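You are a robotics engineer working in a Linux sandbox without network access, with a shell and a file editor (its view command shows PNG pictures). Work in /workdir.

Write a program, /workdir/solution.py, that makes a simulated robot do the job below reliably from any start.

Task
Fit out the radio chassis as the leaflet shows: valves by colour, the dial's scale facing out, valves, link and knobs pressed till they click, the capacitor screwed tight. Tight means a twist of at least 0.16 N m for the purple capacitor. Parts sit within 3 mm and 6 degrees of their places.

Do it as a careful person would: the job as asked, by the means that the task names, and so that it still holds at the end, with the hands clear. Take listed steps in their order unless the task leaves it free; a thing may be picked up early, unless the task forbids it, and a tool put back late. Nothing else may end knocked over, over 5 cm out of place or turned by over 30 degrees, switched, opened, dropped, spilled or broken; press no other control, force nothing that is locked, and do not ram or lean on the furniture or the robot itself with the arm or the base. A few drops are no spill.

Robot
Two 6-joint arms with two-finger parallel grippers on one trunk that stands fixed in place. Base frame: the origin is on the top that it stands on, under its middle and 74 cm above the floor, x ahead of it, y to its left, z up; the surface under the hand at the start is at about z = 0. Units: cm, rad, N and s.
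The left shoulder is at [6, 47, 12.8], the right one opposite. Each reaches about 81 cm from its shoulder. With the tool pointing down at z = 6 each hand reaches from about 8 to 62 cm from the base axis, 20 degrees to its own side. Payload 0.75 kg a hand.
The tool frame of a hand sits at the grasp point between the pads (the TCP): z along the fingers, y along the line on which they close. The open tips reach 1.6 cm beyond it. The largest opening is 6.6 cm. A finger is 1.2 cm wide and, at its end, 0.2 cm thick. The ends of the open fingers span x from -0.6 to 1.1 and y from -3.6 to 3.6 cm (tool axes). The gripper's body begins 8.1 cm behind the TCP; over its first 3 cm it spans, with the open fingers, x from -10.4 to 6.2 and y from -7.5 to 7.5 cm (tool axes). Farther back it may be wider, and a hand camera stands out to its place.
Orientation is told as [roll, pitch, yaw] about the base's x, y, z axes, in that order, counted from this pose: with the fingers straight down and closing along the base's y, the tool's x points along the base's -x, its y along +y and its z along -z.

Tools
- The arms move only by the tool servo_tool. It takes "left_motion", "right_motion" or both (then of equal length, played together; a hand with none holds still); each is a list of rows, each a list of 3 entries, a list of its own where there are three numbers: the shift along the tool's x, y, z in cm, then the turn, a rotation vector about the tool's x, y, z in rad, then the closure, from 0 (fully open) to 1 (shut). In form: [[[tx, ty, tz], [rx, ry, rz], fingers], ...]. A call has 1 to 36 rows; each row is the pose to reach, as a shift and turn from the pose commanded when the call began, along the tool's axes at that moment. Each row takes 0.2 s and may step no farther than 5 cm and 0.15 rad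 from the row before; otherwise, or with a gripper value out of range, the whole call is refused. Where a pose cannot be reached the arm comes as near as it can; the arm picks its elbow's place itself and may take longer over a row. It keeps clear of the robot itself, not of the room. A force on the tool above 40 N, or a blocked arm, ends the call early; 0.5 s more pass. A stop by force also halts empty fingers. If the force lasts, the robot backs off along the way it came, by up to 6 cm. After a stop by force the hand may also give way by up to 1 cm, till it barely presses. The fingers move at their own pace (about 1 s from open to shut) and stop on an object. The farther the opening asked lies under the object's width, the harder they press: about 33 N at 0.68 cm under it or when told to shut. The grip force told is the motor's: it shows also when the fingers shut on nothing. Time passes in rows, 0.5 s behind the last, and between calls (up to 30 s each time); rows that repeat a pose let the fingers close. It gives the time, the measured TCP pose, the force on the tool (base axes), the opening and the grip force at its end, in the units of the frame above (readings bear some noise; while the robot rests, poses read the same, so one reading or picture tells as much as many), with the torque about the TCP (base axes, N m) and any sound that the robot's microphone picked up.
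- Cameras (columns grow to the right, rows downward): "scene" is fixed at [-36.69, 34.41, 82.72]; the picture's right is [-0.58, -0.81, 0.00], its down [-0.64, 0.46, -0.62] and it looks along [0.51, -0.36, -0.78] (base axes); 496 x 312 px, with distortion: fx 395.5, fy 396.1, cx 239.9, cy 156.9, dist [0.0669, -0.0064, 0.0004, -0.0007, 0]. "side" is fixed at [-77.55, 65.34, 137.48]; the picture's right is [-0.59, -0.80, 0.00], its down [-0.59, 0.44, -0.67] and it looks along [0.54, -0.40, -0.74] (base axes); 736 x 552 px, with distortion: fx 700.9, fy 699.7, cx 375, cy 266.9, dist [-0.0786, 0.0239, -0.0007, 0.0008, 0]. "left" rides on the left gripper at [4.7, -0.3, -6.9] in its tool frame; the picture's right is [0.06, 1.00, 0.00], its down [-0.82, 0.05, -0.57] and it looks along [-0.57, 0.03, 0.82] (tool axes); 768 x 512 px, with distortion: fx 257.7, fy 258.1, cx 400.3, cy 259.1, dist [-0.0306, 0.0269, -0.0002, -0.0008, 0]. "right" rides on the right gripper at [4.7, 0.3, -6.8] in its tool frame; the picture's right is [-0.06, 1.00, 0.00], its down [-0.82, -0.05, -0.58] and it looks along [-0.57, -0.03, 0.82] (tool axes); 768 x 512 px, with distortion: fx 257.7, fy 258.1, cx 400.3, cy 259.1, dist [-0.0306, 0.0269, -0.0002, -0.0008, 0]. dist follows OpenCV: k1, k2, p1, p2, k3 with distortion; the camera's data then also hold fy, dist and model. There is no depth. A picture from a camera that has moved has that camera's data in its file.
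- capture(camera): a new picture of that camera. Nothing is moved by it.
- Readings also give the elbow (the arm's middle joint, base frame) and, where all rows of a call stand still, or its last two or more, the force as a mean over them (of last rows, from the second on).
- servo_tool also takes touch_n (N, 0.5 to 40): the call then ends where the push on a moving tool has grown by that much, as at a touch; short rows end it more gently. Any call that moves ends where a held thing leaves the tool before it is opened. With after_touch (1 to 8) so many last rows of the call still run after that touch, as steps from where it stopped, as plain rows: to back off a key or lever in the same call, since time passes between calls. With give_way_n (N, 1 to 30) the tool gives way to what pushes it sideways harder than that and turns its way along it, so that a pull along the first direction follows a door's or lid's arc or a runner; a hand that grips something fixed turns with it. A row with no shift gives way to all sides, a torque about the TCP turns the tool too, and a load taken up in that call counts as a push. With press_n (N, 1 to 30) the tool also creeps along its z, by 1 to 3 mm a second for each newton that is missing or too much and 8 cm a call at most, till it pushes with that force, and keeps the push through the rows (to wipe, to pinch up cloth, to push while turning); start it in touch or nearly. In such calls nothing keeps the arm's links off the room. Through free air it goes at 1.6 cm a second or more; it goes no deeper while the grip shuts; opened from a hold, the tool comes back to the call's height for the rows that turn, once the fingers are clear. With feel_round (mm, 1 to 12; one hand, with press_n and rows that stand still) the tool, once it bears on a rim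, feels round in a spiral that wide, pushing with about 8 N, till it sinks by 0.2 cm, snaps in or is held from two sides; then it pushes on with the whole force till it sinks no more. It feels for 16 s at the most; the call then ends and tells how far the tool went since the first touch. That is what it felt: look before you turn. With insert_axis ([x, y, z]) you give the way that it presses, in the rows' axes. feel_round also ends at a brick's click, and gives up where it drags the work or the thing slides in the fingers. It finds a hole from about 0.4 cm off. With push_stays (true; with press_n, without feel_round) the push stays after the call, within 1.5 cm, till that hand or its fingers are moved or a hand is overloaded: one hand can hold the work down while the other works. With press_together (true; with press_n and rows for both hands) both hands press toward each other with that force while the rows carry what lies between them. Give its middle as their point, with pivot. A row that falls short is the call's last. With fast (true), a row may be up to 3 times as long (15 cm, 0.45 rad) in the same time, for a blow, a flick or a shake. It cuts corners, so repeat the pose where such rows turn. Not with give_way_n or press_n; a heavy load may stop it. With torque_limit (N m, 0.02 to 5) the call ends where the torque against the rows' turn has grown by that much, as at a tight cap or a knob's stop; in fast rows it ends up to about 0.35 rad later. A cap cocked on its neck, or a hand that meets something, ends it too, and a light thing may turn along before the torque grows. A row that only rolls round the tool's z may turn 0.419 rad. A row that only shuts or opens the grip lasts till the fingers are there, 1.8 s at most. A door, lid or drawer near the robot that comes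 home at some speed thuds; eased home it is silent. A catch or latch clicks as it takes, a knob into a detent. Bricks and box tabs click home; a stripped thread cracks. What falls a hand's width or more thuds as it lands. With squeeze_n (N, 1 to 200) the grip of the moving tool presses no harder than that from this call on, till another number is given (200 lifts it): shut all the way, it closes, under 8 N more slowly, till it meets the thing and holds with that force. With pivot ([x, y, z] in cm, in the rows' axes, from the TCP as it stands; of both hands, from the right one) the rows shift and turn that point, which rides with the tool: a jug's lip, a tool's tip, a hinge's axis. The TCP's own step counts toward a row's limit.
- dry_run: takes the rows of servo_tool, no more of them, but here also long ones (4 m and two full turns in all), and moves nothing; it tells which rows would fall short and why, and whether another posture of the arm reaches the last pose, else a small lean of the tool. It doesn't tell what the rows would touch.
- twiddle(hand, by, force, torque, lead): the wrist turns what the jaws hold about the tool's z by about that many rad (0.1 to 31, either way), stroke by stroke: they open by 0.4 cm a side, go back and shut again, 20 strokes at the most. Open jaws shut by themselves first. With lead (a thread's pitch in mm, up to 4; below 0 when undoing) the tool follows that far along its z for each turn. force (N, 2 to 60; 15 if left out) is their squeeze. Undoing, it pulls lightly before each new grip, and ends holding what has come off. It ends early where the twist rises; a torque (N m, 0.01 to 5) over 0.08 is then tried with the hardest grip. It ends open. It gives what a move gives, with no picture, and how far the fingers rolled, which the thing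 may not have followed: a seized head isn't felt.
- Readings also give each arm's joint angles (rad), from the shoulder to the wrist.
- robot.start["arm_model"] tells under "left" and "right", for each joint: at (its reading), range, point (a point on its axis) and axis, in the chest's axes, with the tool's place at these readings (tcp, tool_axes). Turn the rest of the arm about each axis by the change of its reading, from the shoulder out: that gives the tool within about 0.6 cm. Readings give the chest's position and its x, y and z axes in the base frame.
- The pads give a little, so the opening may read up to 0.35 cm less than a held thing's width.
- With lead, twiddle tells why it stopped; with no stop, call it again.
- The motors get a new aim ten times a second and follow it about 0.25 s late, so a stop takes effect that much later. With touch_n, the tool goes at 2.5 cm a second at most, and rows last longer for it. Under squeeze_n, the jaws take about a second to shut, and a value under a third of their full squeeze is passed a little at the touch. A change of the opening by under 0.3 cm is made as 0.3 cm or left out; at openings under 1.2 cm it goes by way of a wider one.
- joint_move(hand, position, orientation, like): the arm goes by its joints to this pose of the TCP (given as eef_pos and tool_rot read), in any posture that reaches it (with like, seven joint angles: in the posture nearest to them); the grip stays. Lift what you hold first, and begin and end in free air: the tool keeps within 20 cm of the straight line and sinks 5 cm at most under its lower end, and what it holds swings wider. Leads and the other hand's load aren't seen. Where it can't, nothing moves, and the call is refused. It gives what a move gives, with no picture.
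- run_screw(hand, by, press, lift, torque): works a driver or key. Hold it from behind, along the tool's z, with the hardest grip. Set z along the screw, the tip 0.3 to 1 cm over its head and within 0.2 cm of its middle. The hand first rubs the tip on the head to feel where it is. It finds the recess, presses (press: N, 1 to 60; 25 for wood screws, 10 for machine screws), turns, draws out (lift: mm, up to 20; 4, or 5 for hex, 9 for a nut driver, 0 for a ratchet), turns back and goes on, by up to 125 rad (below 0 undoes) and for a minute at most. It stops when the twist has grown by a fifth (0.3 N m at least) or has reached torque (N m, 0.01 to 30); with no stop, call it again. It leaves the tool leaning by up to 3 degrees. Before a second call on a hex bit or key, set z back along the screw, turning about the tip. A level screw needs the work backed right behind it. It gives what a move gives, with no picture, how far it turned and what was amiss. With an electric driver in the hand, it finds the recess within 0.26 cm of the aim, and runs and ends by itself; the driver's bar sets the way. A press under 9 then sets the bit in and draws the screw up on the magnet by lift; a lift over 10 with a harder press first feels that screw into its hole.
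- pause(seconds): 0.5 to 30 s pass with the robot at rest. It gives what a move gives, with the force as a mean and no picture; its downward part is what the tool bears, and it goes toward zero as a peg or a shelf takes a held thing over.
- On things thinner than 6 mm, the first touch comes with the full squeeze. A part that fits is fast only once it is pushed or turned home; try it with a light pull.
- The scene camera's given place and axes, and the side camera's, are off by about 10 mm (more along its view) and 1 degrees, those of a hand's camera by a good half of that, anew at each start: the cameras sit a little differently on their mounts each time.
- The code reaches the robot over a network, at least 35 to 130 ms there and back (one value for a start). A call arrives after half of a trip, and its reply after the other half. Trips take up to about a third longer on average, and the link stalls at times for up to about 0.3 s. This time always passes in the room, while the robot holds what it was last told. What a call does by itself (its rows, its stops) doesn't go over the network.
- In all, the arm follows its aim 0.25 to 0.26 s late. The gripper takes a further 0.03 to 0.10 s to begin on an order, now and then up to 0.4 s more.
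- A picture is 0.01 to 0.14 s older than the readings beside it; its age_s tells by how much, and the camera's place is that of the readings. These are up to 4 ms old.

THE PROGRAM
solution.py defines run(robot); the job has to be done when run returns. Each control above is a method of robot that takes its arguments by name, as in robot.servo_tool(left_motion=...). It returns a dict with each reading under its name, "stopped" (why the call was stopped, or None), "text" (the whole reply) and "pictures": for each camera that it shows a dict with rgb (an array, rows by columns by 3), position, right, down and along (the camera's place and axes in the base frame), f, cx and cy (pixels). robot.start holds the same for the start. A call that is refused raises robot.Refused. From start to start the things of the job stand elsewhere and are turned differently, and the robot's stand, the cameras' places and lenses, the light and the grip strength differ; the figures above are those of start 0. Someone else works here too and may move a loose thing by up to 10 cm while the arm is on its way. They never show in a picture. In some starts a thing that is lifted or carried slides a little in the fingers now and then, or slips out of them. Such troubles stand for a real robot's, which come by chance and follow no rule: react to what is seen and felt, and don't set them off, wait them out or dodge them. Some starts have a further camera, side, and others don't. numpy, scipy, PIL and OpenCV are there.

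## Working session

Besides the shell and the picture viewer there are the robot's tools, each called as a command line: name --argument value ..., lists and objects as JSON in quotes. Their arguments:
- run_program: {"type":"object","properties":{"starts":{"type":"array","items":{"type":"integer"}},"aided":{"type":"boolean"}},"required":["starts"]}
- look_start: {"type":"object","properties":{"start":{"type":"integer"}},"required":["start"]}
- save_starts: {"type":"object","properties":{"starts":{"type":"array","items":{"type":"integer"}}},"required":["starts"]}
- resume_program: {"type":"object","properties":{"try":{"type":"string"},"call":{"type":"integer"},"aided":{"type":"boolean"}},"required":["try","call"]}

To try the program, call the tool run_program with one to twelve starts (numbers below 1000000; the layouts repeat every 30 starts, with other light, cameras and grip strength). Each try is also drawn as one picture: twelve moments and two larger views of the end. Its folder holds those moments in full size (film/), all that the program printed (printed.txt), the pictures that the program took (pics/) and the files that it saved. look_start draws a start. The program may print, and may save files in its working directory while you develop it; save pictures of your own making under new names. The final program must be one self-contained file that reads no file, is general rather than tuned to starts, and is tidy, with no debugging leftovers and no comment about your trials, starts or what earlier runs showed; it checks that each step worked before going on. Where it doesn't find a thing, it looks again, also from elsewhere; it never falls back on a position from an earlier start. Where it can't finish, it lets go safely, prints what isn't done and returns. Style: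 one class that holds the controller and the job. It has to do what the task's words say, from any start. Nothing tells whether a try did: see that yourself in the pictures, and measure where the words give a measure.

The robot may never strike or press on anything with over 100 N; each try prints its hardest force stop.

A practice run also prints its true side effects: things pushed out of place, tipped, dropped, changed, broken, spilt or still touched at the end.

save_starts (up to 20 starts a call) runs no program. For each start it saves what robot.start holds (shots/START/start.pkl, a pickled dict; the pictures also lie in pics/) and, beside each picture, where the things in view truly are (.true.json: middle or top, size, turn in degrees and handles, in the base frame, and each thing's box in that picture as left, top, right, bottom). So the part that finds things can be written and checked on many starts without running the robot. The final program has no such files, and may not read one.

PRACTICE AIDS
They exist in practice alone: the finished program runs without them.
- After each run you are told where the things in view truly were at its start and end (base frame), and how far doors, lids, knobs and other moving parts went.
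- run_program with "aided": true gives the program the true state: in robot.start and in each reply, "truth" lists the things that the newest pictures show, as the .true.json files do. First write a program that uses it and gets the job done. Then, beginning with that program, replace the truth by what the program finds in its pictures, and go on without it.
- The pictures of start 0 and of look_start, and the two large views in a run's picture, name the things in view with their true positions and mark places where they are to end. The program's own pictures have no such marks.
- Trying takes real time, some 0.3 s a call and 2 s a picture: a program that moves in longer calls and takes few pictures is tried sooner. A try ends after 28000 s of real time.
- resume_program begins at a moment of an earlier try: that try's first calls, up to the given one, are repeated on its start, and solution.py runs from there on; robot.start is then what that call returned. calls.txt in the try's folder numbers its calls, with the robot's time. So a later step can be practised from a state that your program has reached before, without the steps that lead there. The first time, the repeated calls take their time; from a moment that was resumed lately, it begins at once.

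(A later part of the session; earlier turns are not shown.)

run_program --starts '[193,183,189,177,192,165,166,168,170,172,174,179]'

```text
start 193: the program ran to its end; ended at 867 s after 602 calls; force stops 0; side effects: none; picture: runs/032_start193/film.png
truly, at the start (base frame, cm): copper valve shield middle [11.7, 28.0, 3.3], turned -126.0 degrees; square coil can middle [27.2, -24.0, 2.9], turned -86.0 degrees; square coil can middle [29.2, -32.2, 2.9], turned -113.0 degrees; tuning dial plate middle [19.2, -25.4, 3.4], turned -80.0 degrees; red radio valve middle [20.3, 28.6, 4.8], turned -93.0 degrees; yellow radio valve middle [26.8, 34.5, 5.4], turned -93.0 degrees; green radio valve middle [20.6, 34.8, 4.5], turned -93.0 degrees; blue radio valve middle [26.2, 22.1, 5.2], turned -93.0 degrees; white radio valve middle [26.5, 28.3, 5.8], turned -93.0 degrees; voltage link middle [20.0, 22.4, 2.5], turned -93.0 degrees; purple capacitor middle [38.9, -39.1, 3.0], turned -85.0 degrees; radio knob middle [1.6, -16.0, 1.0], turned -74.0 degrees; radio knob middle [8.2, -27.2, 1.0], turned -115.0 degrees; radio knob middle [14.5, -36.9, 1.0], turned -106.0 degrees; radio chassis middle [19.0, 0.0, 4.6], turned -90.0 degrees; radio leaflet middle [47.1, -6.8, 13.3], turned -77.0 degrees
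truly, at the end (base frame, cm): copper valve shield middle [19.4, 0.0, 7.7], turned -169.0 degrees; square coil can middle [25.8, 6.6, 7.1], turned 0.0 degrees; square coil can middle [25.8, 13.0, 7.1], turned -90.0 degrees; tuning dial plate middle [12.3, 7.9, 7.0], turned -90.0 degrees; red radio valve middle [19.4, 12.4, 8.5], turned -153.0 degrees; yellow radio valve middle [19.4, 6.2, 9.1], turned -168.0 degrees; green radio valve middle [19.4, 0.0, 8.2], turned -122.0 degrees; blue radio valve middle [19.4, -6.2, 8.8], turned -107.0 degrees; white radio valve middle [19.4, -12.4, 9.4], turned -108.0 degrees; voltage link middle [25.8, -5.4, 6.1], turned 147.0 degrees; purple capacitor middle [25.8, 0.4, 7.4], turned -25.0 degrees; radio knob middle [12.8, -3.0, 5.7], turned -119.0 degrees; radio knob middle [12.8, -13.4, 5.7], turned 50.0 degrees; radio knob middle [12.8, -8.2, 5.7], turned 74.0 degrees; valve block middle [23.4, 28.5, 1.0], turned -93.0 degrees; dial block middle [19.2, -25.4, 1.0], turned -79.0 degrees
The chassis is fitted out.

start 183: the program ran to its end; ended at 943 s after 635 calls; force stops 0; side effects: none; picture: runs/032_start183/film.png
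truly, at the start (base frame, cm): copper valve shield middle [4.9, 31.6, 3.3], turned -80.0 degrees; square coil can middle [27.4, -10.4, 2.9], turned -67.0 degrees; square coil can middle [26.1, -18.3, 2.9], turned -101.0 degrees; tuning dial plate middle [16.1, -22.6, 3.4], turned -103.0 degrees; red radio valve middle [25.0, 44.7, 4.8], turned -111.0 degrees; yellow radio valve middle [33.0, 48.3, 5.4], turned -111.0 degrees; green radio valve middle [27.2, 50.5, 4.5], turned -111.0 degrees; blue radio valve middle [28.5, 36.7, 5.2], turned -111.0 degrees; white radio valve middle [30.7, 42.5, 5.8], turned -111.0 degrees; voltage link middle [22.7, 39.0, 2.5], turned -111.0 degrees; purple capacitor middle [37.4, -26.7, 3.0], turned -61.0 degrees; radio knob middle [7.6, -14.4, 1.0], turned -102.0 degrees; radio knob middle [15.9, -11.1, 1.0], turned -80.0 degrees; radio knob middle [8.8, -27.7, 1.0], turned -104.0 degrees; valve block middle [27.8, 43.6, 1.0], turned -111.0 degrees; dial block middle [16.1, -22.6, 1.0], turned -103.0 degrees
truly, at the end (base frame, cm): copper valve shield middle [19.4, 10.0, 7.7], turned -109.0 degrees; square coil can middle [25.7, 16.6, 7.1], turned -90.0 degrees; square coil can middle [25.8, 23.1, 7.1], turned -90.0 degrees; tuning dial plate middle [12.3, 18.0, 7.0], turned -90.0 degrees; red radio valve middle [19.4, 22.4, 8.5], turned 159.0 degrees; yellow radio valve middle [19.4, 16.2, 9.1], turned -171.0 degrees; green radio valve middle [19.4, 10.0, 8.1], turned 129.0 degrees; blue radio valve middle [19.4, 3.8, 8.9], turned -171.0 degrees; white radio valve middle [19.4, -2.4, 9.4], turned -171.0 degrees; voltage link middle [25.8, 4.6, 6.1], turned 144.0 degrees; purple capacitor middle [25.8, 10.4, 7.4], turned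 29.0 degrees; radio knob middle [12.8, 7.0, 5.7], turned -132.0 degrees; radio knob middle [12.8, 1.8, 5.7], turned -140.0 degrees; radio knob middle [12.8, -3.4, 5.7], turned 154.0 degrees; valve block middle [27.8, 43.6, 1.0], turned -111.0 degrees; dial block middle [16.1, -22.6, 1.0], turned -103.0 degrees
The chassis is fitted out.

start 189: the program ran to its end; ended at 982 s after 745 calls; force stops 0; side effects: none; picture: runs/032_start189/film.png
truly, at the start (base frame, cm): copper valve shield middle [4.8, 22.4, 3.3], turned -106.0 degrees; square coil can middle [30.3, -22.3, 2.9], turned -114.0 degrees; square coil can middle [27.8, -35.2, 2.9], turned -88.0 degrees; tuning dial plate middle [19.5, -28.2, 3.4], turned -109.0 degrees; red radio valve middle [17.8, 30.0, 4.8], turned -91.0 degrees; yellow radio valve middle [24.1, 36.1, 5.4], turned -91.0 degrees; green radio valve middle [17.9, 36.2, 4.5], turned -91.0 degrees; blue radio valve middle [23.9, 23.7, 5.2], turned -91.0 degrees; white radio valve middle [24.0, 29.9, 5.8], turned -91.0 degrees; voltage link middle [17.7, 23.8, 2.5], turned -91.0 degrees; purple capacitor middle [35.3, -37.9, 3.0], turned -127.0 degrees; radio knob middle [5.2, -17.8, 1.0], turned -115.0 degrees; radio knob middle [6.6, -26.1, 1.0], turned -61.0 degrees; radio knob middle [20.3, -40.3, 1.0], turned -67.0 degrees; radio leaflet middle [42.0, 7.6, 13.3], turned -84.0 degrees; radio chassis middle [19.0, 0.0, 4.6], turned -90.0 degrees
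truly, at the end (base frame, cm): copper valve shield middle [19.4, 0.0, 7.7], turned -136.0 degrees; square coil can middle [25.8, 13.0, 7.1], turned -90.0 degrees; square coil can middle [25.8, 6.6, 7.1], turned 0.0 degrees; tuning dial plate middle [12.4, 7.9, 7.0], turned -90.0 degrees; red radio valve middle [19.4, 12.4, 8.5], turned -167.0 degrees; yellow radio valve middle [19.4, 6.2, 9.0], turned -166.0 degrees; green radio valve middle [19.4, 0.0, 8.1], turned -121.0 degrees; blue radio valve middle [19.4, -6.2, 8.9], turned -90.0 degrees; white radio valve middle [19.4, -12.4, 9.5], turned 1.0 degrees; voltage link middle [25.8, -5.4, 6.1], turned 141.0 degrees; purple capacitor middle [25.8, 0.4, 7.4], turned -83.0 degrees; radio knob middle [12.8, -13.4, 5.7], turned -147.0 degrees; radio knob middle [12.8, -3.0, 5.7], turned -91.0 degrees; radio knob middle [12.8, -8.2, 5.7], turned 144.0 degrees; valve block middle [20.9, 29.9, 1.0], turned -91.0 degrees; dial block middle [19.5, -28.2, 1.0], turned -109.0 degrees
The chassis is fitted out.

start 177: the program ran to its end; ended at 942 s after 630 calls; force stops 0; side effects: none; picture: runs/032_start177/film.png
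truly, at the start (base frame, cm): copper valve shield middle [1.3, 15.9, 3.3], turned -111.0 degrees; square coil can middle [28.0, -21.7, 2.9], turned -72.0 degrees; square coil can middle [39.2, -31.5, 2.9], turned -113.0 degrees; tuning dial plate middle [17.6, -25.0, 3.4], turned -56.0 degrees; red radio valve middle [24.9, 32.7, 4.8], turned -70.0 degrees; yellow radio valve middle [28.6, 40.7, 5.4], turned -70.0 degrees; green radio valve middle [22.8, 38.5, 4.5], turned -70.0 degrees; blue radio valve middle [32.8, 29.0, 5.2], turned -70.0 degrees; white radio valve middle [30.7, 34.8, 5.8], turned -70.0 degrees; voltage link middle [27.0, 26.9, 2.5], turned -70.0 degrees; purple capacitor middle [20.3, -40.0, 3.0], turned -66.0 degrees; radio knob middle [1.9, -17.7, 1.0], turned -75.0 degrees; radio knob middle [3.6, -29.1, 1.0], turned -128.0 degrees; radio knob middle [13.9, -36.3, 1.0], turned -107.0 degrees; radio leaflet middle [45.5, -4.2, 13.3], turned -99.0 degrees; radio chassis middle [19.0, 0.0, 4.6], turned -90.0 degrees
truly, at the end (base frame, cm): copper valve shield middle [19.4, 0.0, 7.7], turned -110.0 degrees; square coil can middle [25.8, 6.5, 7.1], turned -90.0 degrees; square coil can middle [25.8, 12.9, 7.1], turned 90.0 degrees; tuning dial plate middle [12.4, 7.9, 7.0], turned -90.0 degrees; red radio valve middle [19.4, 12.4, 8.5], turned -159.0 degrees; yellow radio valve middle [19.4, 6.2, 9.0], turned -175.0 degrees; green radio valve middle [19.4, 0.0, 8.1], turned -130.0 degrees; blue radio valve middle [19.4, -6.2, 8.8], turned -115.0 degrees; white radio valve middle [19.4, -12.5, 9.5], turned -100.0 degrees; voltage link middle [25.8, -5.4, 6.1], turned 156.0 degrees; purple capacitor middle [25.8, 0.4, 7.4], turned -21.0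 degrees; radio knob middle [12.8, -3.0, 5.7], turned -119.0 degrees; radio knob middle [12.8, -8.2, 5.7], turned -8.0 degrees; radio knob middle [12.8, -13.4, 5.7], turned 73.0 degrees; valve block middle [27.8, 33.8, 1.0], turned -70.0 degrees; dial block middle [17.6, -25.0, 1.0], turned -56.0 degrees
The chassis is fitted out.

start 192: the program ran to its end; ended at 885 s after 651 calls; force stops 0; side effects: none; picture: runs/032_start192/film.png
truly, at the start (base frame, cm): copper valve shield middle [13.0, 27.0, 3.3], turned -97.0 degrees; square coil can middle [25.1, -23.4, 2.9], turned -79.0 degrees; square coil can middle [25.1, -31.0, 2.9], turned -86.0 degrees; tuning dial plate middle [14.5, -25.0, 3.4], turned -86.0 degrees; red radio valve middle [24.6, 34.7, 4.8], turned -102.0 degrees; yellow radio valve middle [31.9, 39.5, 5.4], turned -102.0 degrees; green radio valve middle [25.8, 40.8, 4.5], turned -102.0 degrees; blue radio valve middle [29.4, 27.4, 5.2], turned -102.0 degrees; white radio valve middle [30.6, 33.4, 5.8], turned -102.0 degrees; voltage link middle [23.3, 28.6, 2.5], turned -102.0 degrees; purple capacitor middle [25.4, -42.4, 3.0], turned -111.0 degrees; radio knob middle [-0.8, -22.1, 1.0], turned -125.0 degrees; radio knob middle [-0.1, -30.2, 1.0], turned -85.0 degrees; radio knob middle [20.2, -37.2, 1.0], turned -87.0 degrees; radio loudspeaker middle [53.0, 48.0, 3.4], turned -75.0 degrees; valve block middle [27.6, 34.1, 1.0], turned -102.0 degrees
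truly, at the end (base frame, cm): copper valve shield middle [19.3, 0.0, 7.7], turned -141.0 degrees; square coil can middle [25.8, 6.6, 7.1], turned -90.0 degrees; square coil can middle [25.8, 13.0, 7.1], turned -1.0 degrees; tuning dial plate middle [12.4, 7.9, 7.0], turned -90.0 degrees; red radio valve middle [19.4, 12.4, 8.4], turned -162.0 degrees; yellow radio valve middle [19.4, 6.2, 9.0], turned -87.0 degrees; green radio valve middle [19.4, 0.0, 8.1], turned -117.0 degrees; blue radio valve middle [19.4, -6.2, 8.9], turned -133.0 degrees; white radio valve middle [19.4, -12.4, 9.4], turned -117.0 degrees; voltage link middle [25.8, -5.4, 6.1], turned 154.0 degrees; purple capacitor middle [25.8, 0.4, 7.4], turned -66.0 degrees; radio knob middle [12.8, -8.2, 5.7], turned 11.0 degrees; radio knob middle [12.8, -3.0, 5.7], turned -130.0 degrees; radio knob middle [12.8, -13.4, 5.7], turned 108.0 degrees; valve block middle [27.6, 34.1, 1.0], turned -102.0 degrees; dial block middle [14.5, -25.0, 1.0], turned -86.0 degrees
The chassis is fitted out.

start 165: the program ran to its end; ended at 981 s after 729 calls; force stops 0; side effects: none; picture: runs/032_start165/film.png
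truly, at the start (base frame, cm): copper valve shield middle [2.6, 19.2, 3.3], turned -98.0 degrees; square coil can middle [29.3, -21.0, 2.9], turned -82.0 degrees; square coil can middle [27.0, -26.6, 2.9], turned -63.0 degrees; tuning dial plate middle [18.6, -21.3, 3.4], turned -108.0 degrees; red radio valve middle [21.0, 33.8, 4.8], turned -84.0 degrees; yellow radio valve middle [26.6, 40.6, 5.4], turned -84.0 degrees; green radio valve middle [20.4, 40.0, 4.5], turned -84.0 degrees; blue radio valve middle [27.8, 28.2, 5.2], turned -84.0 degrees; white radio valve middle [27.2, 34.4, 5.8], turned -84.0 degrees; voltage link middle [21.6, 27.6, 2.5], turned -84.0 degrees; purple capacitor middle [27.3, -38.6, 3.0], turned -106.0 degrees; radio knob middle [-0.5, -8.6, 1.0], turned -80.0 degrees; radio knob middle [9.7, -17.8, 1.0], turned -125.0 degrees; radio knob middle [-0.8, -32.1, 1.0], turned -84.0 degrees; valve block middle [24.1, 34.1, 1.0], turned -84.0 degrees; radio loudspeaker middle [53.0, 53.0, 3.4], turned -75.0 degrees
truly, at the end (base frame, cm): copper valve shield middle [19.4, 5.0, 7.7], turned -128.0 degrees; square coil can middle [25.7, 18.0, 7.1], turned -90.0 degrees; square coil can middle [25.7, 11.6, 7.1], turned 0.0 degrees; tuning dial plate middle [12.4, 12.9, 7.0], turned -90.0 degrees; red radio valve middle [19.4, 17.4, 8.5], turned -158.0 degrees; yellow radio valve middle [19.4, 11.2, 9.1], turned -174.0 degrees; green radio valve middle [19.4, 5.0, 8.2], turned -130.0 degrees; blue radio valve middle [19.4, -1.2, 8.8], turned -115.0 degrees; white radio valve middle [19.4, -7.4, 9.4], turned -100.0 degrees; voltage link middle [25.8, -0.4, 6.1], turned 142.0 degrees; purple capacitor middle [25.8, 5.4, 7.4], turned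 -31.0 degrees; radio knob middle [12.8, -8.4, 5.7], turned -80.0 degrees; radio knob middle [12.8, 2.0, 5.7], turned -137.0 degrees; radio knob middle [12.8, -3.2, 5.7], turned -9.0 degrees; valve block middle [24.1, 34.1, 1.0], turned -84.0 degrees; dial block middle [18.6, -21.3, 1.0], turned -108.0 degrees
The chassis is fitted out.

start 166: the program ran to its end; ended at 968 s after 661 calls; force stops 0; side effects: none; picture: runs/032_start166/film.png
truly, at the start (base frame, cm): copper valve shield middle [11.9, 28.3, 3.3], turned -51.0 degrees; square coil can middle [26.1, -19.7, 2.9], turned -102.0 degrees; square coil can middle [26.3, -31.5, 2.9], turned -63.0 degrees; tuning dial plate middle [15.7, -31.2, 3.4], turned -80.0 degrees; red radio valve middle [22.0, 27.1, 4.8], turned -87.0 degrees; yellow radio valve middle [27.8, 33.6, 5.4], turned -87.0 degrees; green radio valve middle [21.6, 33.3, 4.5], turned -87.0 degrees; blue radio valve middle [28.5, 21.3, 5.2], turned -87.0 degrees; white radio valve middle [28.2, 27.5, 5.8], turned -87.0 degrees; voltage link middle [22.3, 20.9, 2.5], turned -87.0 degrees; purple capacitor middle [26.8, -43.7, 3.0], turned -65.0 degrees; radio knob middle [1.7, -23.9, 1.0], turned -51.0 degrees; radio knob middle [7.9, -23.2, 1.0], turned -98.0 degrees; radio knob middle [5.0, -31.4, 1.0], turned -60.0 degrees; radio leaflet middle [43.6, -10.8, 13.3], turned -92.0 degrees; radio chassis middle [19.0, 0.0, 4.6], turned -90.0 degrees
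truly, at the end (base frame, cm): copper valve shield middle [19.4, 0.0, 7.7], turned -97.0 degrees; square coil can middle [25.8, 6.6, 7.1], turned 0.0 degrees; square coil can middle [25.8, 13.0, 7.1], turned 0.0 degrees; tuning dial plate middle [12.4, 8.1, 7.0], turned -90.0 degrees; red radio valve middle [19.4, 12.4, 8.5], turned -162.0 degrees; yellow radio valve middle [19.4, 6.2, 9.0], turned -87.0 degrees; green radio valve middle [19.4, 0.0, 8.1], turned -117.0 degrees; blue radio valve middle [19.4, -6.2, 8.8], turned -118.0 degrees; white radio valve middle [19.4, -12.4, 9.4], turned -102.0 degrees; voltage link middle [25.8, -5.4, 6.1], turned 152.0 degrees; purple capacitor middle [25.8, 0.4, 7.4], turned -5.0 degrees; radio knob middle [12.8, -3.0, 5.7], turned -96.0 degrees; radio knob middle [12.8, -8.2, 5.7], turned 51.0 degrees; radio knob middle [12.8, -13.4, 5.7], turned 90.0 degrees; dial block middle [15.7, -31.2, 1.0], turned -80.0 degrees; valve block middle [25.1, 27.3, 1.0], turned -87.0 degrees
The chassis is fitted out.

start 168: the program ran to its end; ended at 860 s after 611 calls; force stops 0; side effects: none; picture: runs/032_start168/film.png
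truly, at the start (base frame, cm): copper valve shield middle [2.7, 16.4, 3.3], turned -51.0 degrees; square coil can middle [30.9, -19.8, 2.9], turned -66.0 degrees; square coil can middle [31.6, -28.9, 2.9], turned -118.0 degrees; tuning dial plate middle [21.0, -28.2, 3.4], turned -84.0 degrees; red radio valve middle [21.7, 28.5, 4.8], turned -80.0 degrees; yellow radio valve middle [26.7, 35.7, 5.4], turned -80.0 degrees; green radio valve middle [20.6, 34.6, 4.5], turned -80.0 degrees; blue radio valve middle [28.8, 23.5, 5.2], turned -80.0 degrees; white radio valve middle [27.8, 29.6, 5.8], turned -80.0 degrees; voltage link middle [22.7, 22.4, 2.5], turned -80.0 degrees; purple capacitor middle [36.4, -35.7, 3.0], turned -55.0 degrees; radio knob middle [3.3, -12.5, 1.0], turned -90.0 degrees; radio knob middle [13.8, -36.0, 1.0], turned -125.0 degrees; radio knob middle [2.4, -24.2, 1.0], turned -112.0 degrees; radio leaflet middle [49.7, 1.4, 13.3], turned -81.0 degrees; radio chassis middle [19.0, 0.0, 4.6], turned -90.0 degrees
truly, at the end (base frame, cm): copper valve shield middle [19.3, 0.1, 7.7], turned -78.0 degrees; square coil can middle [25.8, 6.6, 7.1], turned -90.0 degrees; square coil can middle [25.8, 13.0, 7.1], turned -90.0 degrees; tuning dial plate middle [12.4, 7.9, 7.0], turned -90.0 degrees; red radio valve middle [19.4, 12.4, 8.5], turned -154.0 degrees; yellow radio valve middle [19.4, 6.2, 9.1], turned -169.0 degrees; green radio valve middle [19.4, 0.0, 8.1], turned -125.0 degrees; blue radio valve middle [19.4, -6.2, 8.9], turned -110.0 degrees; white radio valve middle [19.4, -12.4, 9.4], turned -95.0 degrees; voltage link middle [25.8, -5.4, 6.1], turned 144.0 degrees; purple capacitor middle [25.8, 0.4, 7.4], turned -9.0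 degrees; radio knob middle [12.8, -13.4, 5.7], turned -89.0 degrees; radio knob middle [12.8, -8.2, 5.7], turned 40.0 degrees; radio knob middle [12.8, -3.0, 5.7], turned -153.0 degrees; valve block middle [24.7, 29.1, 1.0], turned -80.0 degrees; dial block middle [21.0, -28.2, 1.0], turned -84.0 degrees
The chassis is fitted out.

start 170: the program ran to its end; ended at 876 s after 639 calls; force stops 0; side effects: none; picture: runs/032_start170/film.png
truly, at the start (base frame, cm): copper valve shield middle [4.5, 24.9, 3.3], turned -65.0 degrees; square coil can middle [26.8, -24.8, 2.9], turned -54.0 degrees; square coil can middle [26.6, -30.9, 2.9], turned -84.0 degrees; tuning dial plate middle [17.9, -32.8, 3.4], turned -69.0 degrees; red radio valve middle [20.2, 32.9, 4.8], turned -104.0 degrees; yellow radio valve middle [27.6, 37.4, 5.4], turned -104.0 degrees; green radio valve middle [21.6, 38.9, 4.5], turned -104.0 degrees; blue radio valve middle [24.7, 25.4, 5.2], turned -104.0 degrees; white radio valve middle [26.2, 31.4, 5.8], turned -104.0 degrees; voltage link middle [18.7, 26.8, 2.5], turned -104.0 degrees; purple capacitor middle [29.2, -43.3, 3.0], turned -128.0 degrees; radio knob middle [4.7, -23.4, 1.0], turned -114.0 degrees; radio knob middle [0.9, -17.9, 1.0], turned -77.0 degrees; radio knob middle [3.6, -28.9, 1.0], turned -60.0 degrees; radio chassis middle [19.0, 0.0, 4.6], turned -90.0 degrees; radio leaflet middle [45.9, -12.7, 13.3], turned -76.0 degrees
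truly, at the end (base frame, cm): copper valve shield middle [19.4, 0.0, 7.7], turned -95.0 degrees; square coil can middle [25.8, 6.5, 7.1], turned -1.0 degrees; square coil can middle [25.8, 13.0, 7.1], turned -90.0 degrees; tuning dial plate middle [12.4, 8.0, 7.0], turned -90.0 degrees; red radio valve middle [19.4, 12.4, 8.5], turned -163.0 degrees; yellow radio valve middle [19.4, 6.2, 9.0], turned -164.0 degrees; green radio valve middle [19.4, 0.0, 8.2], turned -117.0 degrees; blue radio valve middle [19.4, -6.2, 8.8], turned -120.0 degrees; white radio valve middle [19.4, -12.4, 9.4], turned -119.0 degrees; voltage link middle [25.8, -5.4, 6.1], turned 152.0 degrees; purple capacitor middle [25.8, 0.4, 7.4], turned -68.0 degrees; radio knob middle [12.8, -8.2, 5.7], turned 36.0 degrees; radio knob middle [12.8, -13.4, 5.7], turned -109.0 degrees; radio knob middle [12.8, -3.0, 5.7], turned -60.0 degrees; valve block middle [23.2, 32.1, 1.0], turned -104.0 degrees; dial block middle [17.9, -32.8, 1.0], turned -69.0 degrees
The chassis is fitted out.

start 172: the program ran to its end; ended at 943 s after 687 calls; force stops 0; side effects: none; picture: runs/032_start172/film.png
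truly, at the start (base frame, cm): copper valve shield middle [13.2, 25.9, 3.3], turned -87.0 degrees; square coil can middle [14.3, -20.8, 2.9], turned -116.0 degrees; square coil can middle [27.0, -27.3, 2.9], turned -117.0 degrees; tuning dial plate middle [19.5, -34.4, 3.4], turned -96.0 degrees; red radio valve middle [23.5, 34.0, 4.8], turned -101.0 degrees; yellow radio valve middle [30.7, 38.9, 5.4], turned -101.0 degrees; green radio valve middle [24.6, 40.0, 4.5], turned -101.0 degrees; blue radio valve middle [28.4, 26.7, 5.2], turned -101.0 degrees; white radio valve middle [29.6, 32.8, 5.8], turned -101.0 degrees; voltage link middle [22.3, 27.9, 2.5], turned -101.0 degrees; purple capacitor middle [29.8, -41.9, 3.0], turned -76.0 degrees; radio knob middle [0.4, -13.4, 1.0], turned -76.0 degrees; radio knob middle [1.4, -28.9, 1.0], turned -56.0 degrees; radio knob middle [13.1, -31.8, 1.0], turned -121.0 degrees; radio leaflet middle [46.3, -2.1, 13.3], turned -77.0 degrees; radio chassis middle [19.0, 0.0, 4.6], turned -90.0 degrees
truly, at the end (base frame, cm): copper valve shield middle [19.3, 0.0, 7.7], turned -133.0 degrees; square coil can middle [25.8, 13.0, 7.1], turned -90.0 degrees; square coil can middle [25.8, 6.6, 7.1], turned -90.0 degrees; tuning dial plate middle [12.4, 7.9, 7.0], turned -90.0 degrees; red radio valve middle [19.4, 12.4, 8.5], turned -161.0 degrees; yellow radio valve middle [19.4, 6.2, 9.0], turned -176.0 degrees; green radio valve middle [19.4, 0.0, 8.1], turned -116.0 degrees; blue radio valve middle [19.3, -6.2, 8.9], turned -130.0 degrees; white radio valve middle [19.4, -12.4, 9.4], turned -115.0 degrees; voltage link middle [25.8, -5.4, 6.1], turned 161.0 degrees; purple capacitor middle [25.8, 0.4, 7.4], turned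 -31.0 degrees; radio knob middle [12.8, -13.4, 5.7], turned 29.0 degrees; radio knob middle [12.8, -3.0, 5.7], turned -100.0 degrees; radio knob middle [12.8, -8.2, 5.7], turned 15.0 degrees; dial block middle [19.5, -34.4, 1.0], turned -95.0 degrees; valve block middle [26.5, 33.4, 1.0], turned -101.0 degrees
The chassis is fitted out.

start 174: the program ran to its end; ended at 1039 s after 705 calls; force stops 0; side effects: none; picture: runs/032_start174/film.png
truly, at the start (base frame, cm): copper valve shield middle [7.3, 27.0, 3.3], turned -73.0 degrees; square coil can middle [30.3, -21.3, 2.9], turned -75.0 degrees; square coil can middle [29.3, -31.3, 2.9], turned -85.0 degrees; tuning dial plate middle [18.2, -30.3, 3.4], turned -62.0 degrees; red radio valve middle [18.6, 28.1, 4.8], turned -92.0 degrees; yellow radio valve middle [25.1, 34.0, 5.4], turned -92.0 degrees; green radio valve middle [18.9, 34.3, 4.5], turned -92.0 degrees; blue radio valve middle [24.5, 21.6, 5.2], turned -92.0 degrees; white radio valve middle [24.8, 27.8, 5.8], turned -92.0 degrees; voltage link middle [18.4, 21.9, 2.5], turned -92.0 degrees; purple capacitor middle [38.3, -39.1, 3.0], turned -56.0 degrees; radio knob middle [5.5, -24.6, 1.0], turned -95.0 degrees; radio knob middle [0.2, -30.8, 1.0], turned -82.0 degrees; radio knob middle [-1.0, -22.6, 1.0], turned -73.0 degrees; radio leaflet middle [45.4, -5.5, 13.3], turned -87.0 degrees; radio chassis middle [19.0, 0.0, 4.6], turned -90.0 degrees
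truly, at the end (base frame, cm): copper valve shield middle [19.4, 0.0, 7.7], turned -105.0 degrees; square coil can middle [25.8, 6.6, 7.1], turned 0.0 degrees; square coil can middle [25.8, 13.0, 7.1], turned 0.0 degrees; tuning dial plate middle [12.3, 7.9, 7.0], turned -90.0 degrees; red radio valve middle [19.4, 12.4, 8.4], turned -168.0 degrees; yellow radio valve middle [19.4, 6.2, 9.0], turned -168.0 degrees; green radio valve middle [19.4, 0.0, 8.1], turned -122.0 degrees; blue radio valve middle [19.4, -6.2, 8.8], turned -122.0 degrees; white radio valve middle [19.4, -12.4, 9.4], turned -106.0 degrees; voltage link middle [25.8, -5.4, 6.1], turned 148.0 degrees; purple capacitor middle [25.8, 0.4, 7.4], turned 133.0 degrees; radio knob middle [12.8, -13.4, 5.7], turned 55.0 degrees; radio knob middle [12.8, -3.0, 5.7], turned -142.0 degrees; radio knob middle [12.8, -8.2, 5.7], turned 48.0 degrees; dial block middle [18.1, -30.4, 1.0], turned -62.0 degrees; valve block middle [21.7, 28.0, 1.0], turned -92.0 degrees
The chassis is fitted out.

start 179: the program ran to its end; ended at 979 s after 727 calls; force stops 0; side effects: none; picture: runs/032_start179/film.png
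truly, at the start (base frame, cm): copper valve shield middle [0.6, 30.9, 3.3], turned -123.0 degrees; square coil can middle [24.9, -20.8, 2.9], turned -72.0 degrees; square coil can middle [35.1, -27.4, 2.9], turned -72.0 degrees; tuning dial plate middle [17.4, -23.6, 3.4], turned -105.0 degrees; red radio valve middle [18.5, 34.7, 4.8], turned -96.0 degrees; yellow radio valve middle [25.3, 40.2, 5.4], turned -96.0 degrees; green radio valve middle [19.2, 40.9, 4.5], turned -96.0 degrees; blue radio valve middle [24.0, 27.9, 5.2], turned -96.0 degrees; white radio valve middle [24.7, 34.1, 5.8], turned -96.0 degrees; voltage link middle [17.8, 28.5, 2.5], turned -96.0 degrees; purple capacitor middle [16.4, -38.5, 3.0], turned -110.0 degrees; radio knob middle [2.0, -18.1, 1.0], turned -96.0 degrees; radio knob middle [3.4, -23.2, 1.0], turned -66.0 degrees; radio knob middle [9.9, -19.8, 1.0], turned -62.0 degrees; valve block middle [21.6, 34.4, 1.0], turned -96.0 degrees; radio loudspeaker middle [53.0, 53.0, 3.4], turned -75.0 degrees
truly, at the end (base frame, cm): copper valve shield middle [19.3, 5.1, 7.7], turned -137.0 degrees; square coil can middle [25.7, 18.1, 7.1], turned 0.0 degrees; square coil can middle [25.7, 11.7, 7.1], turned -90.0 degrees; tuning dial plate middle [12.3, 13.0, 7.0], turned -90.0 degrees; red radio valve middle [19.4, 17.4, 8.5], turned -153.0 degrees; yellow radio valve middle [19.4, 11.2, 9.0], turned -171.0 degrees; green radio valve middle [19.4, 5.0, 8.1], turned 114.0 degrees; blue radio valve middle [19.3, -1.1, 8.9], turned -112.0 degrees; white radio valve middle [19.4, -7.4, 9.4], turned -96.0 degrees; voltage link middle [25.8, -0.4, 6.1], turned 128.0 degrees; purple capacitor middle [25.8, 5.4, 7.4], turned -154.0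 degrees; radio knob middle [12.8, -3.2, 5.7], turned 54.0 degrees; radio knob middle [12.8, 2.0, 5.7], turned -96.0 degrees; radio knob middle [12.8, -8.4, 5.7], turned 103.0 degrees; valve block middle [21.6, 34.4, 1.0], turned -96.0 degrees; dial block middle [17.5, -23.7, 1.0], turned -105.0 degrees
The chassis is fitted out.
```

```bash
cd /workdir; cmp solution.py /tmp/solution_032.py && echo same; ls runs/032_start193; for d in runs/032_*; do echo $d $(cat $d/printed.txt); done; tail -5 runs/032_start189/calls.txt
```

```text
same
calls.txt
film
film.png
pics
printed.txt
solution.py
runs/032_start165 The chassis is fitted out.
runs/032_start166 The chassis is fitted out.
runs/032_start168 The chassis is fitted out.
runs/032_start170 The chassis is fitted out.
runs/032_start172 The chassis is fitted out.
runs/032_start174 The chassis is fitted out.
runs/032_start177 The chassis is fitted out.
runs/032_start179 The chassis is fitted out.
runs/032_start183 The chassis is fitted out.
runs/032_start189 The chassis is fitted out.
runs/032_start192 The chassis is fitted out.
runs/032_start193 The chassis is fitted out.
741 973.6 s servo_tool
742 975.6 s servo_tool
743 977.0 s servo_tool
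744 977.0 s capture
745 981.5 s servo_tool
```

View /workdir/runs/032_start193/film.png

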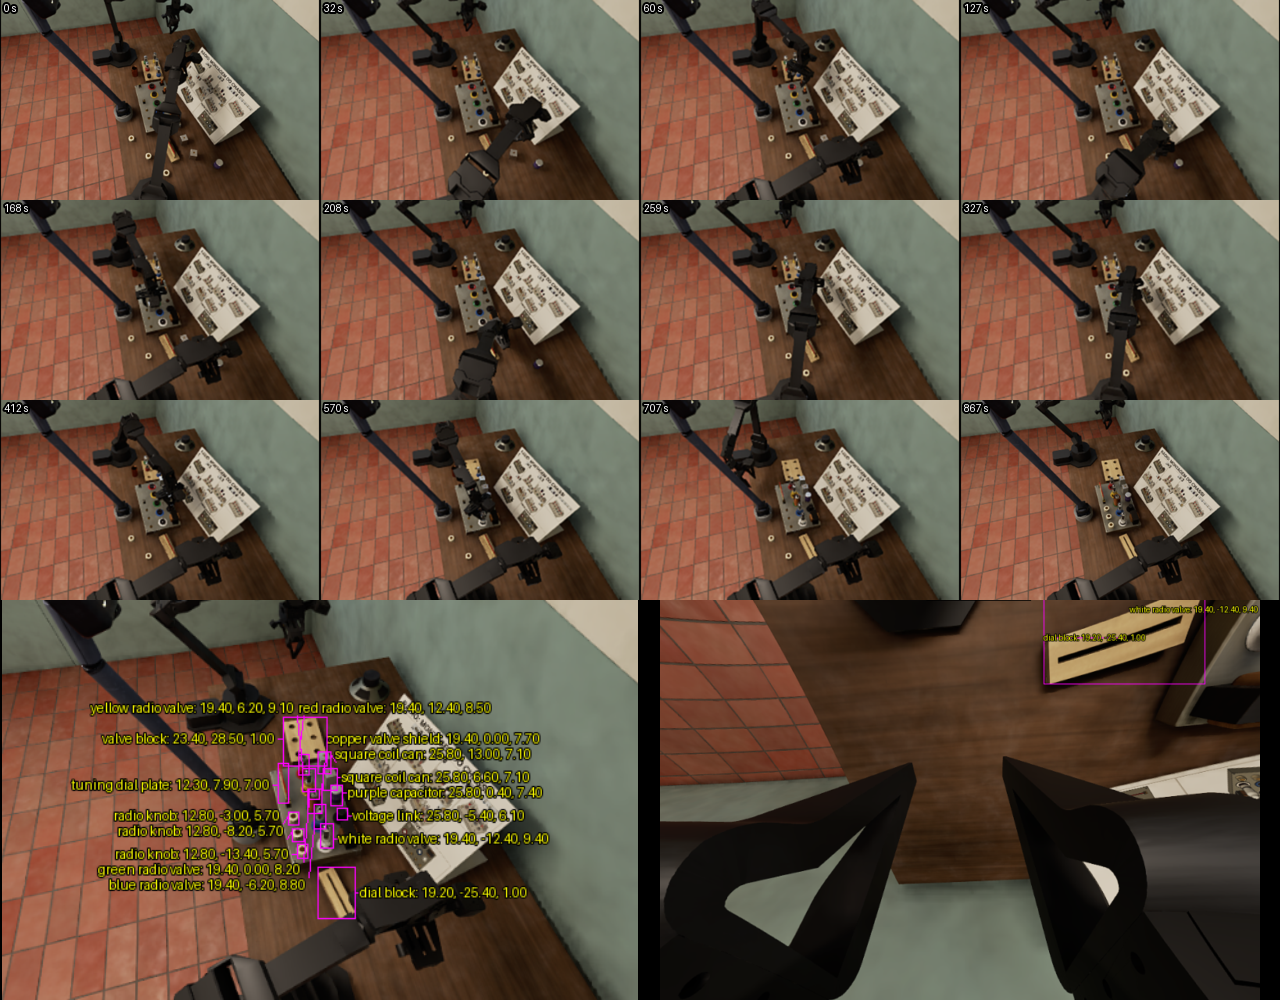

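```bash
cd /workdir; ls runs/032_start193/pics | head -30; ls /tmp/*leaf* dev/*leaf* *.png 2>/dev/null | head -20
```

```text
000_left.json
000_left.png
000_right.json
000_right.png
000_scene.json
000_scene.png
000_side.json
000_side.png
004_right.json
004_right.png
006_right.json
006_right.png
009_right.json
009_right.png
011_right.json
011_right.png
014_right.json
014_right.png
016_right.json
016_right.png
019_right.json
019_right.png
021_right.json
021_right.png
024_right.json
024_right.png
026_right.json
026_right.png
030_left.json
030_left.png
```

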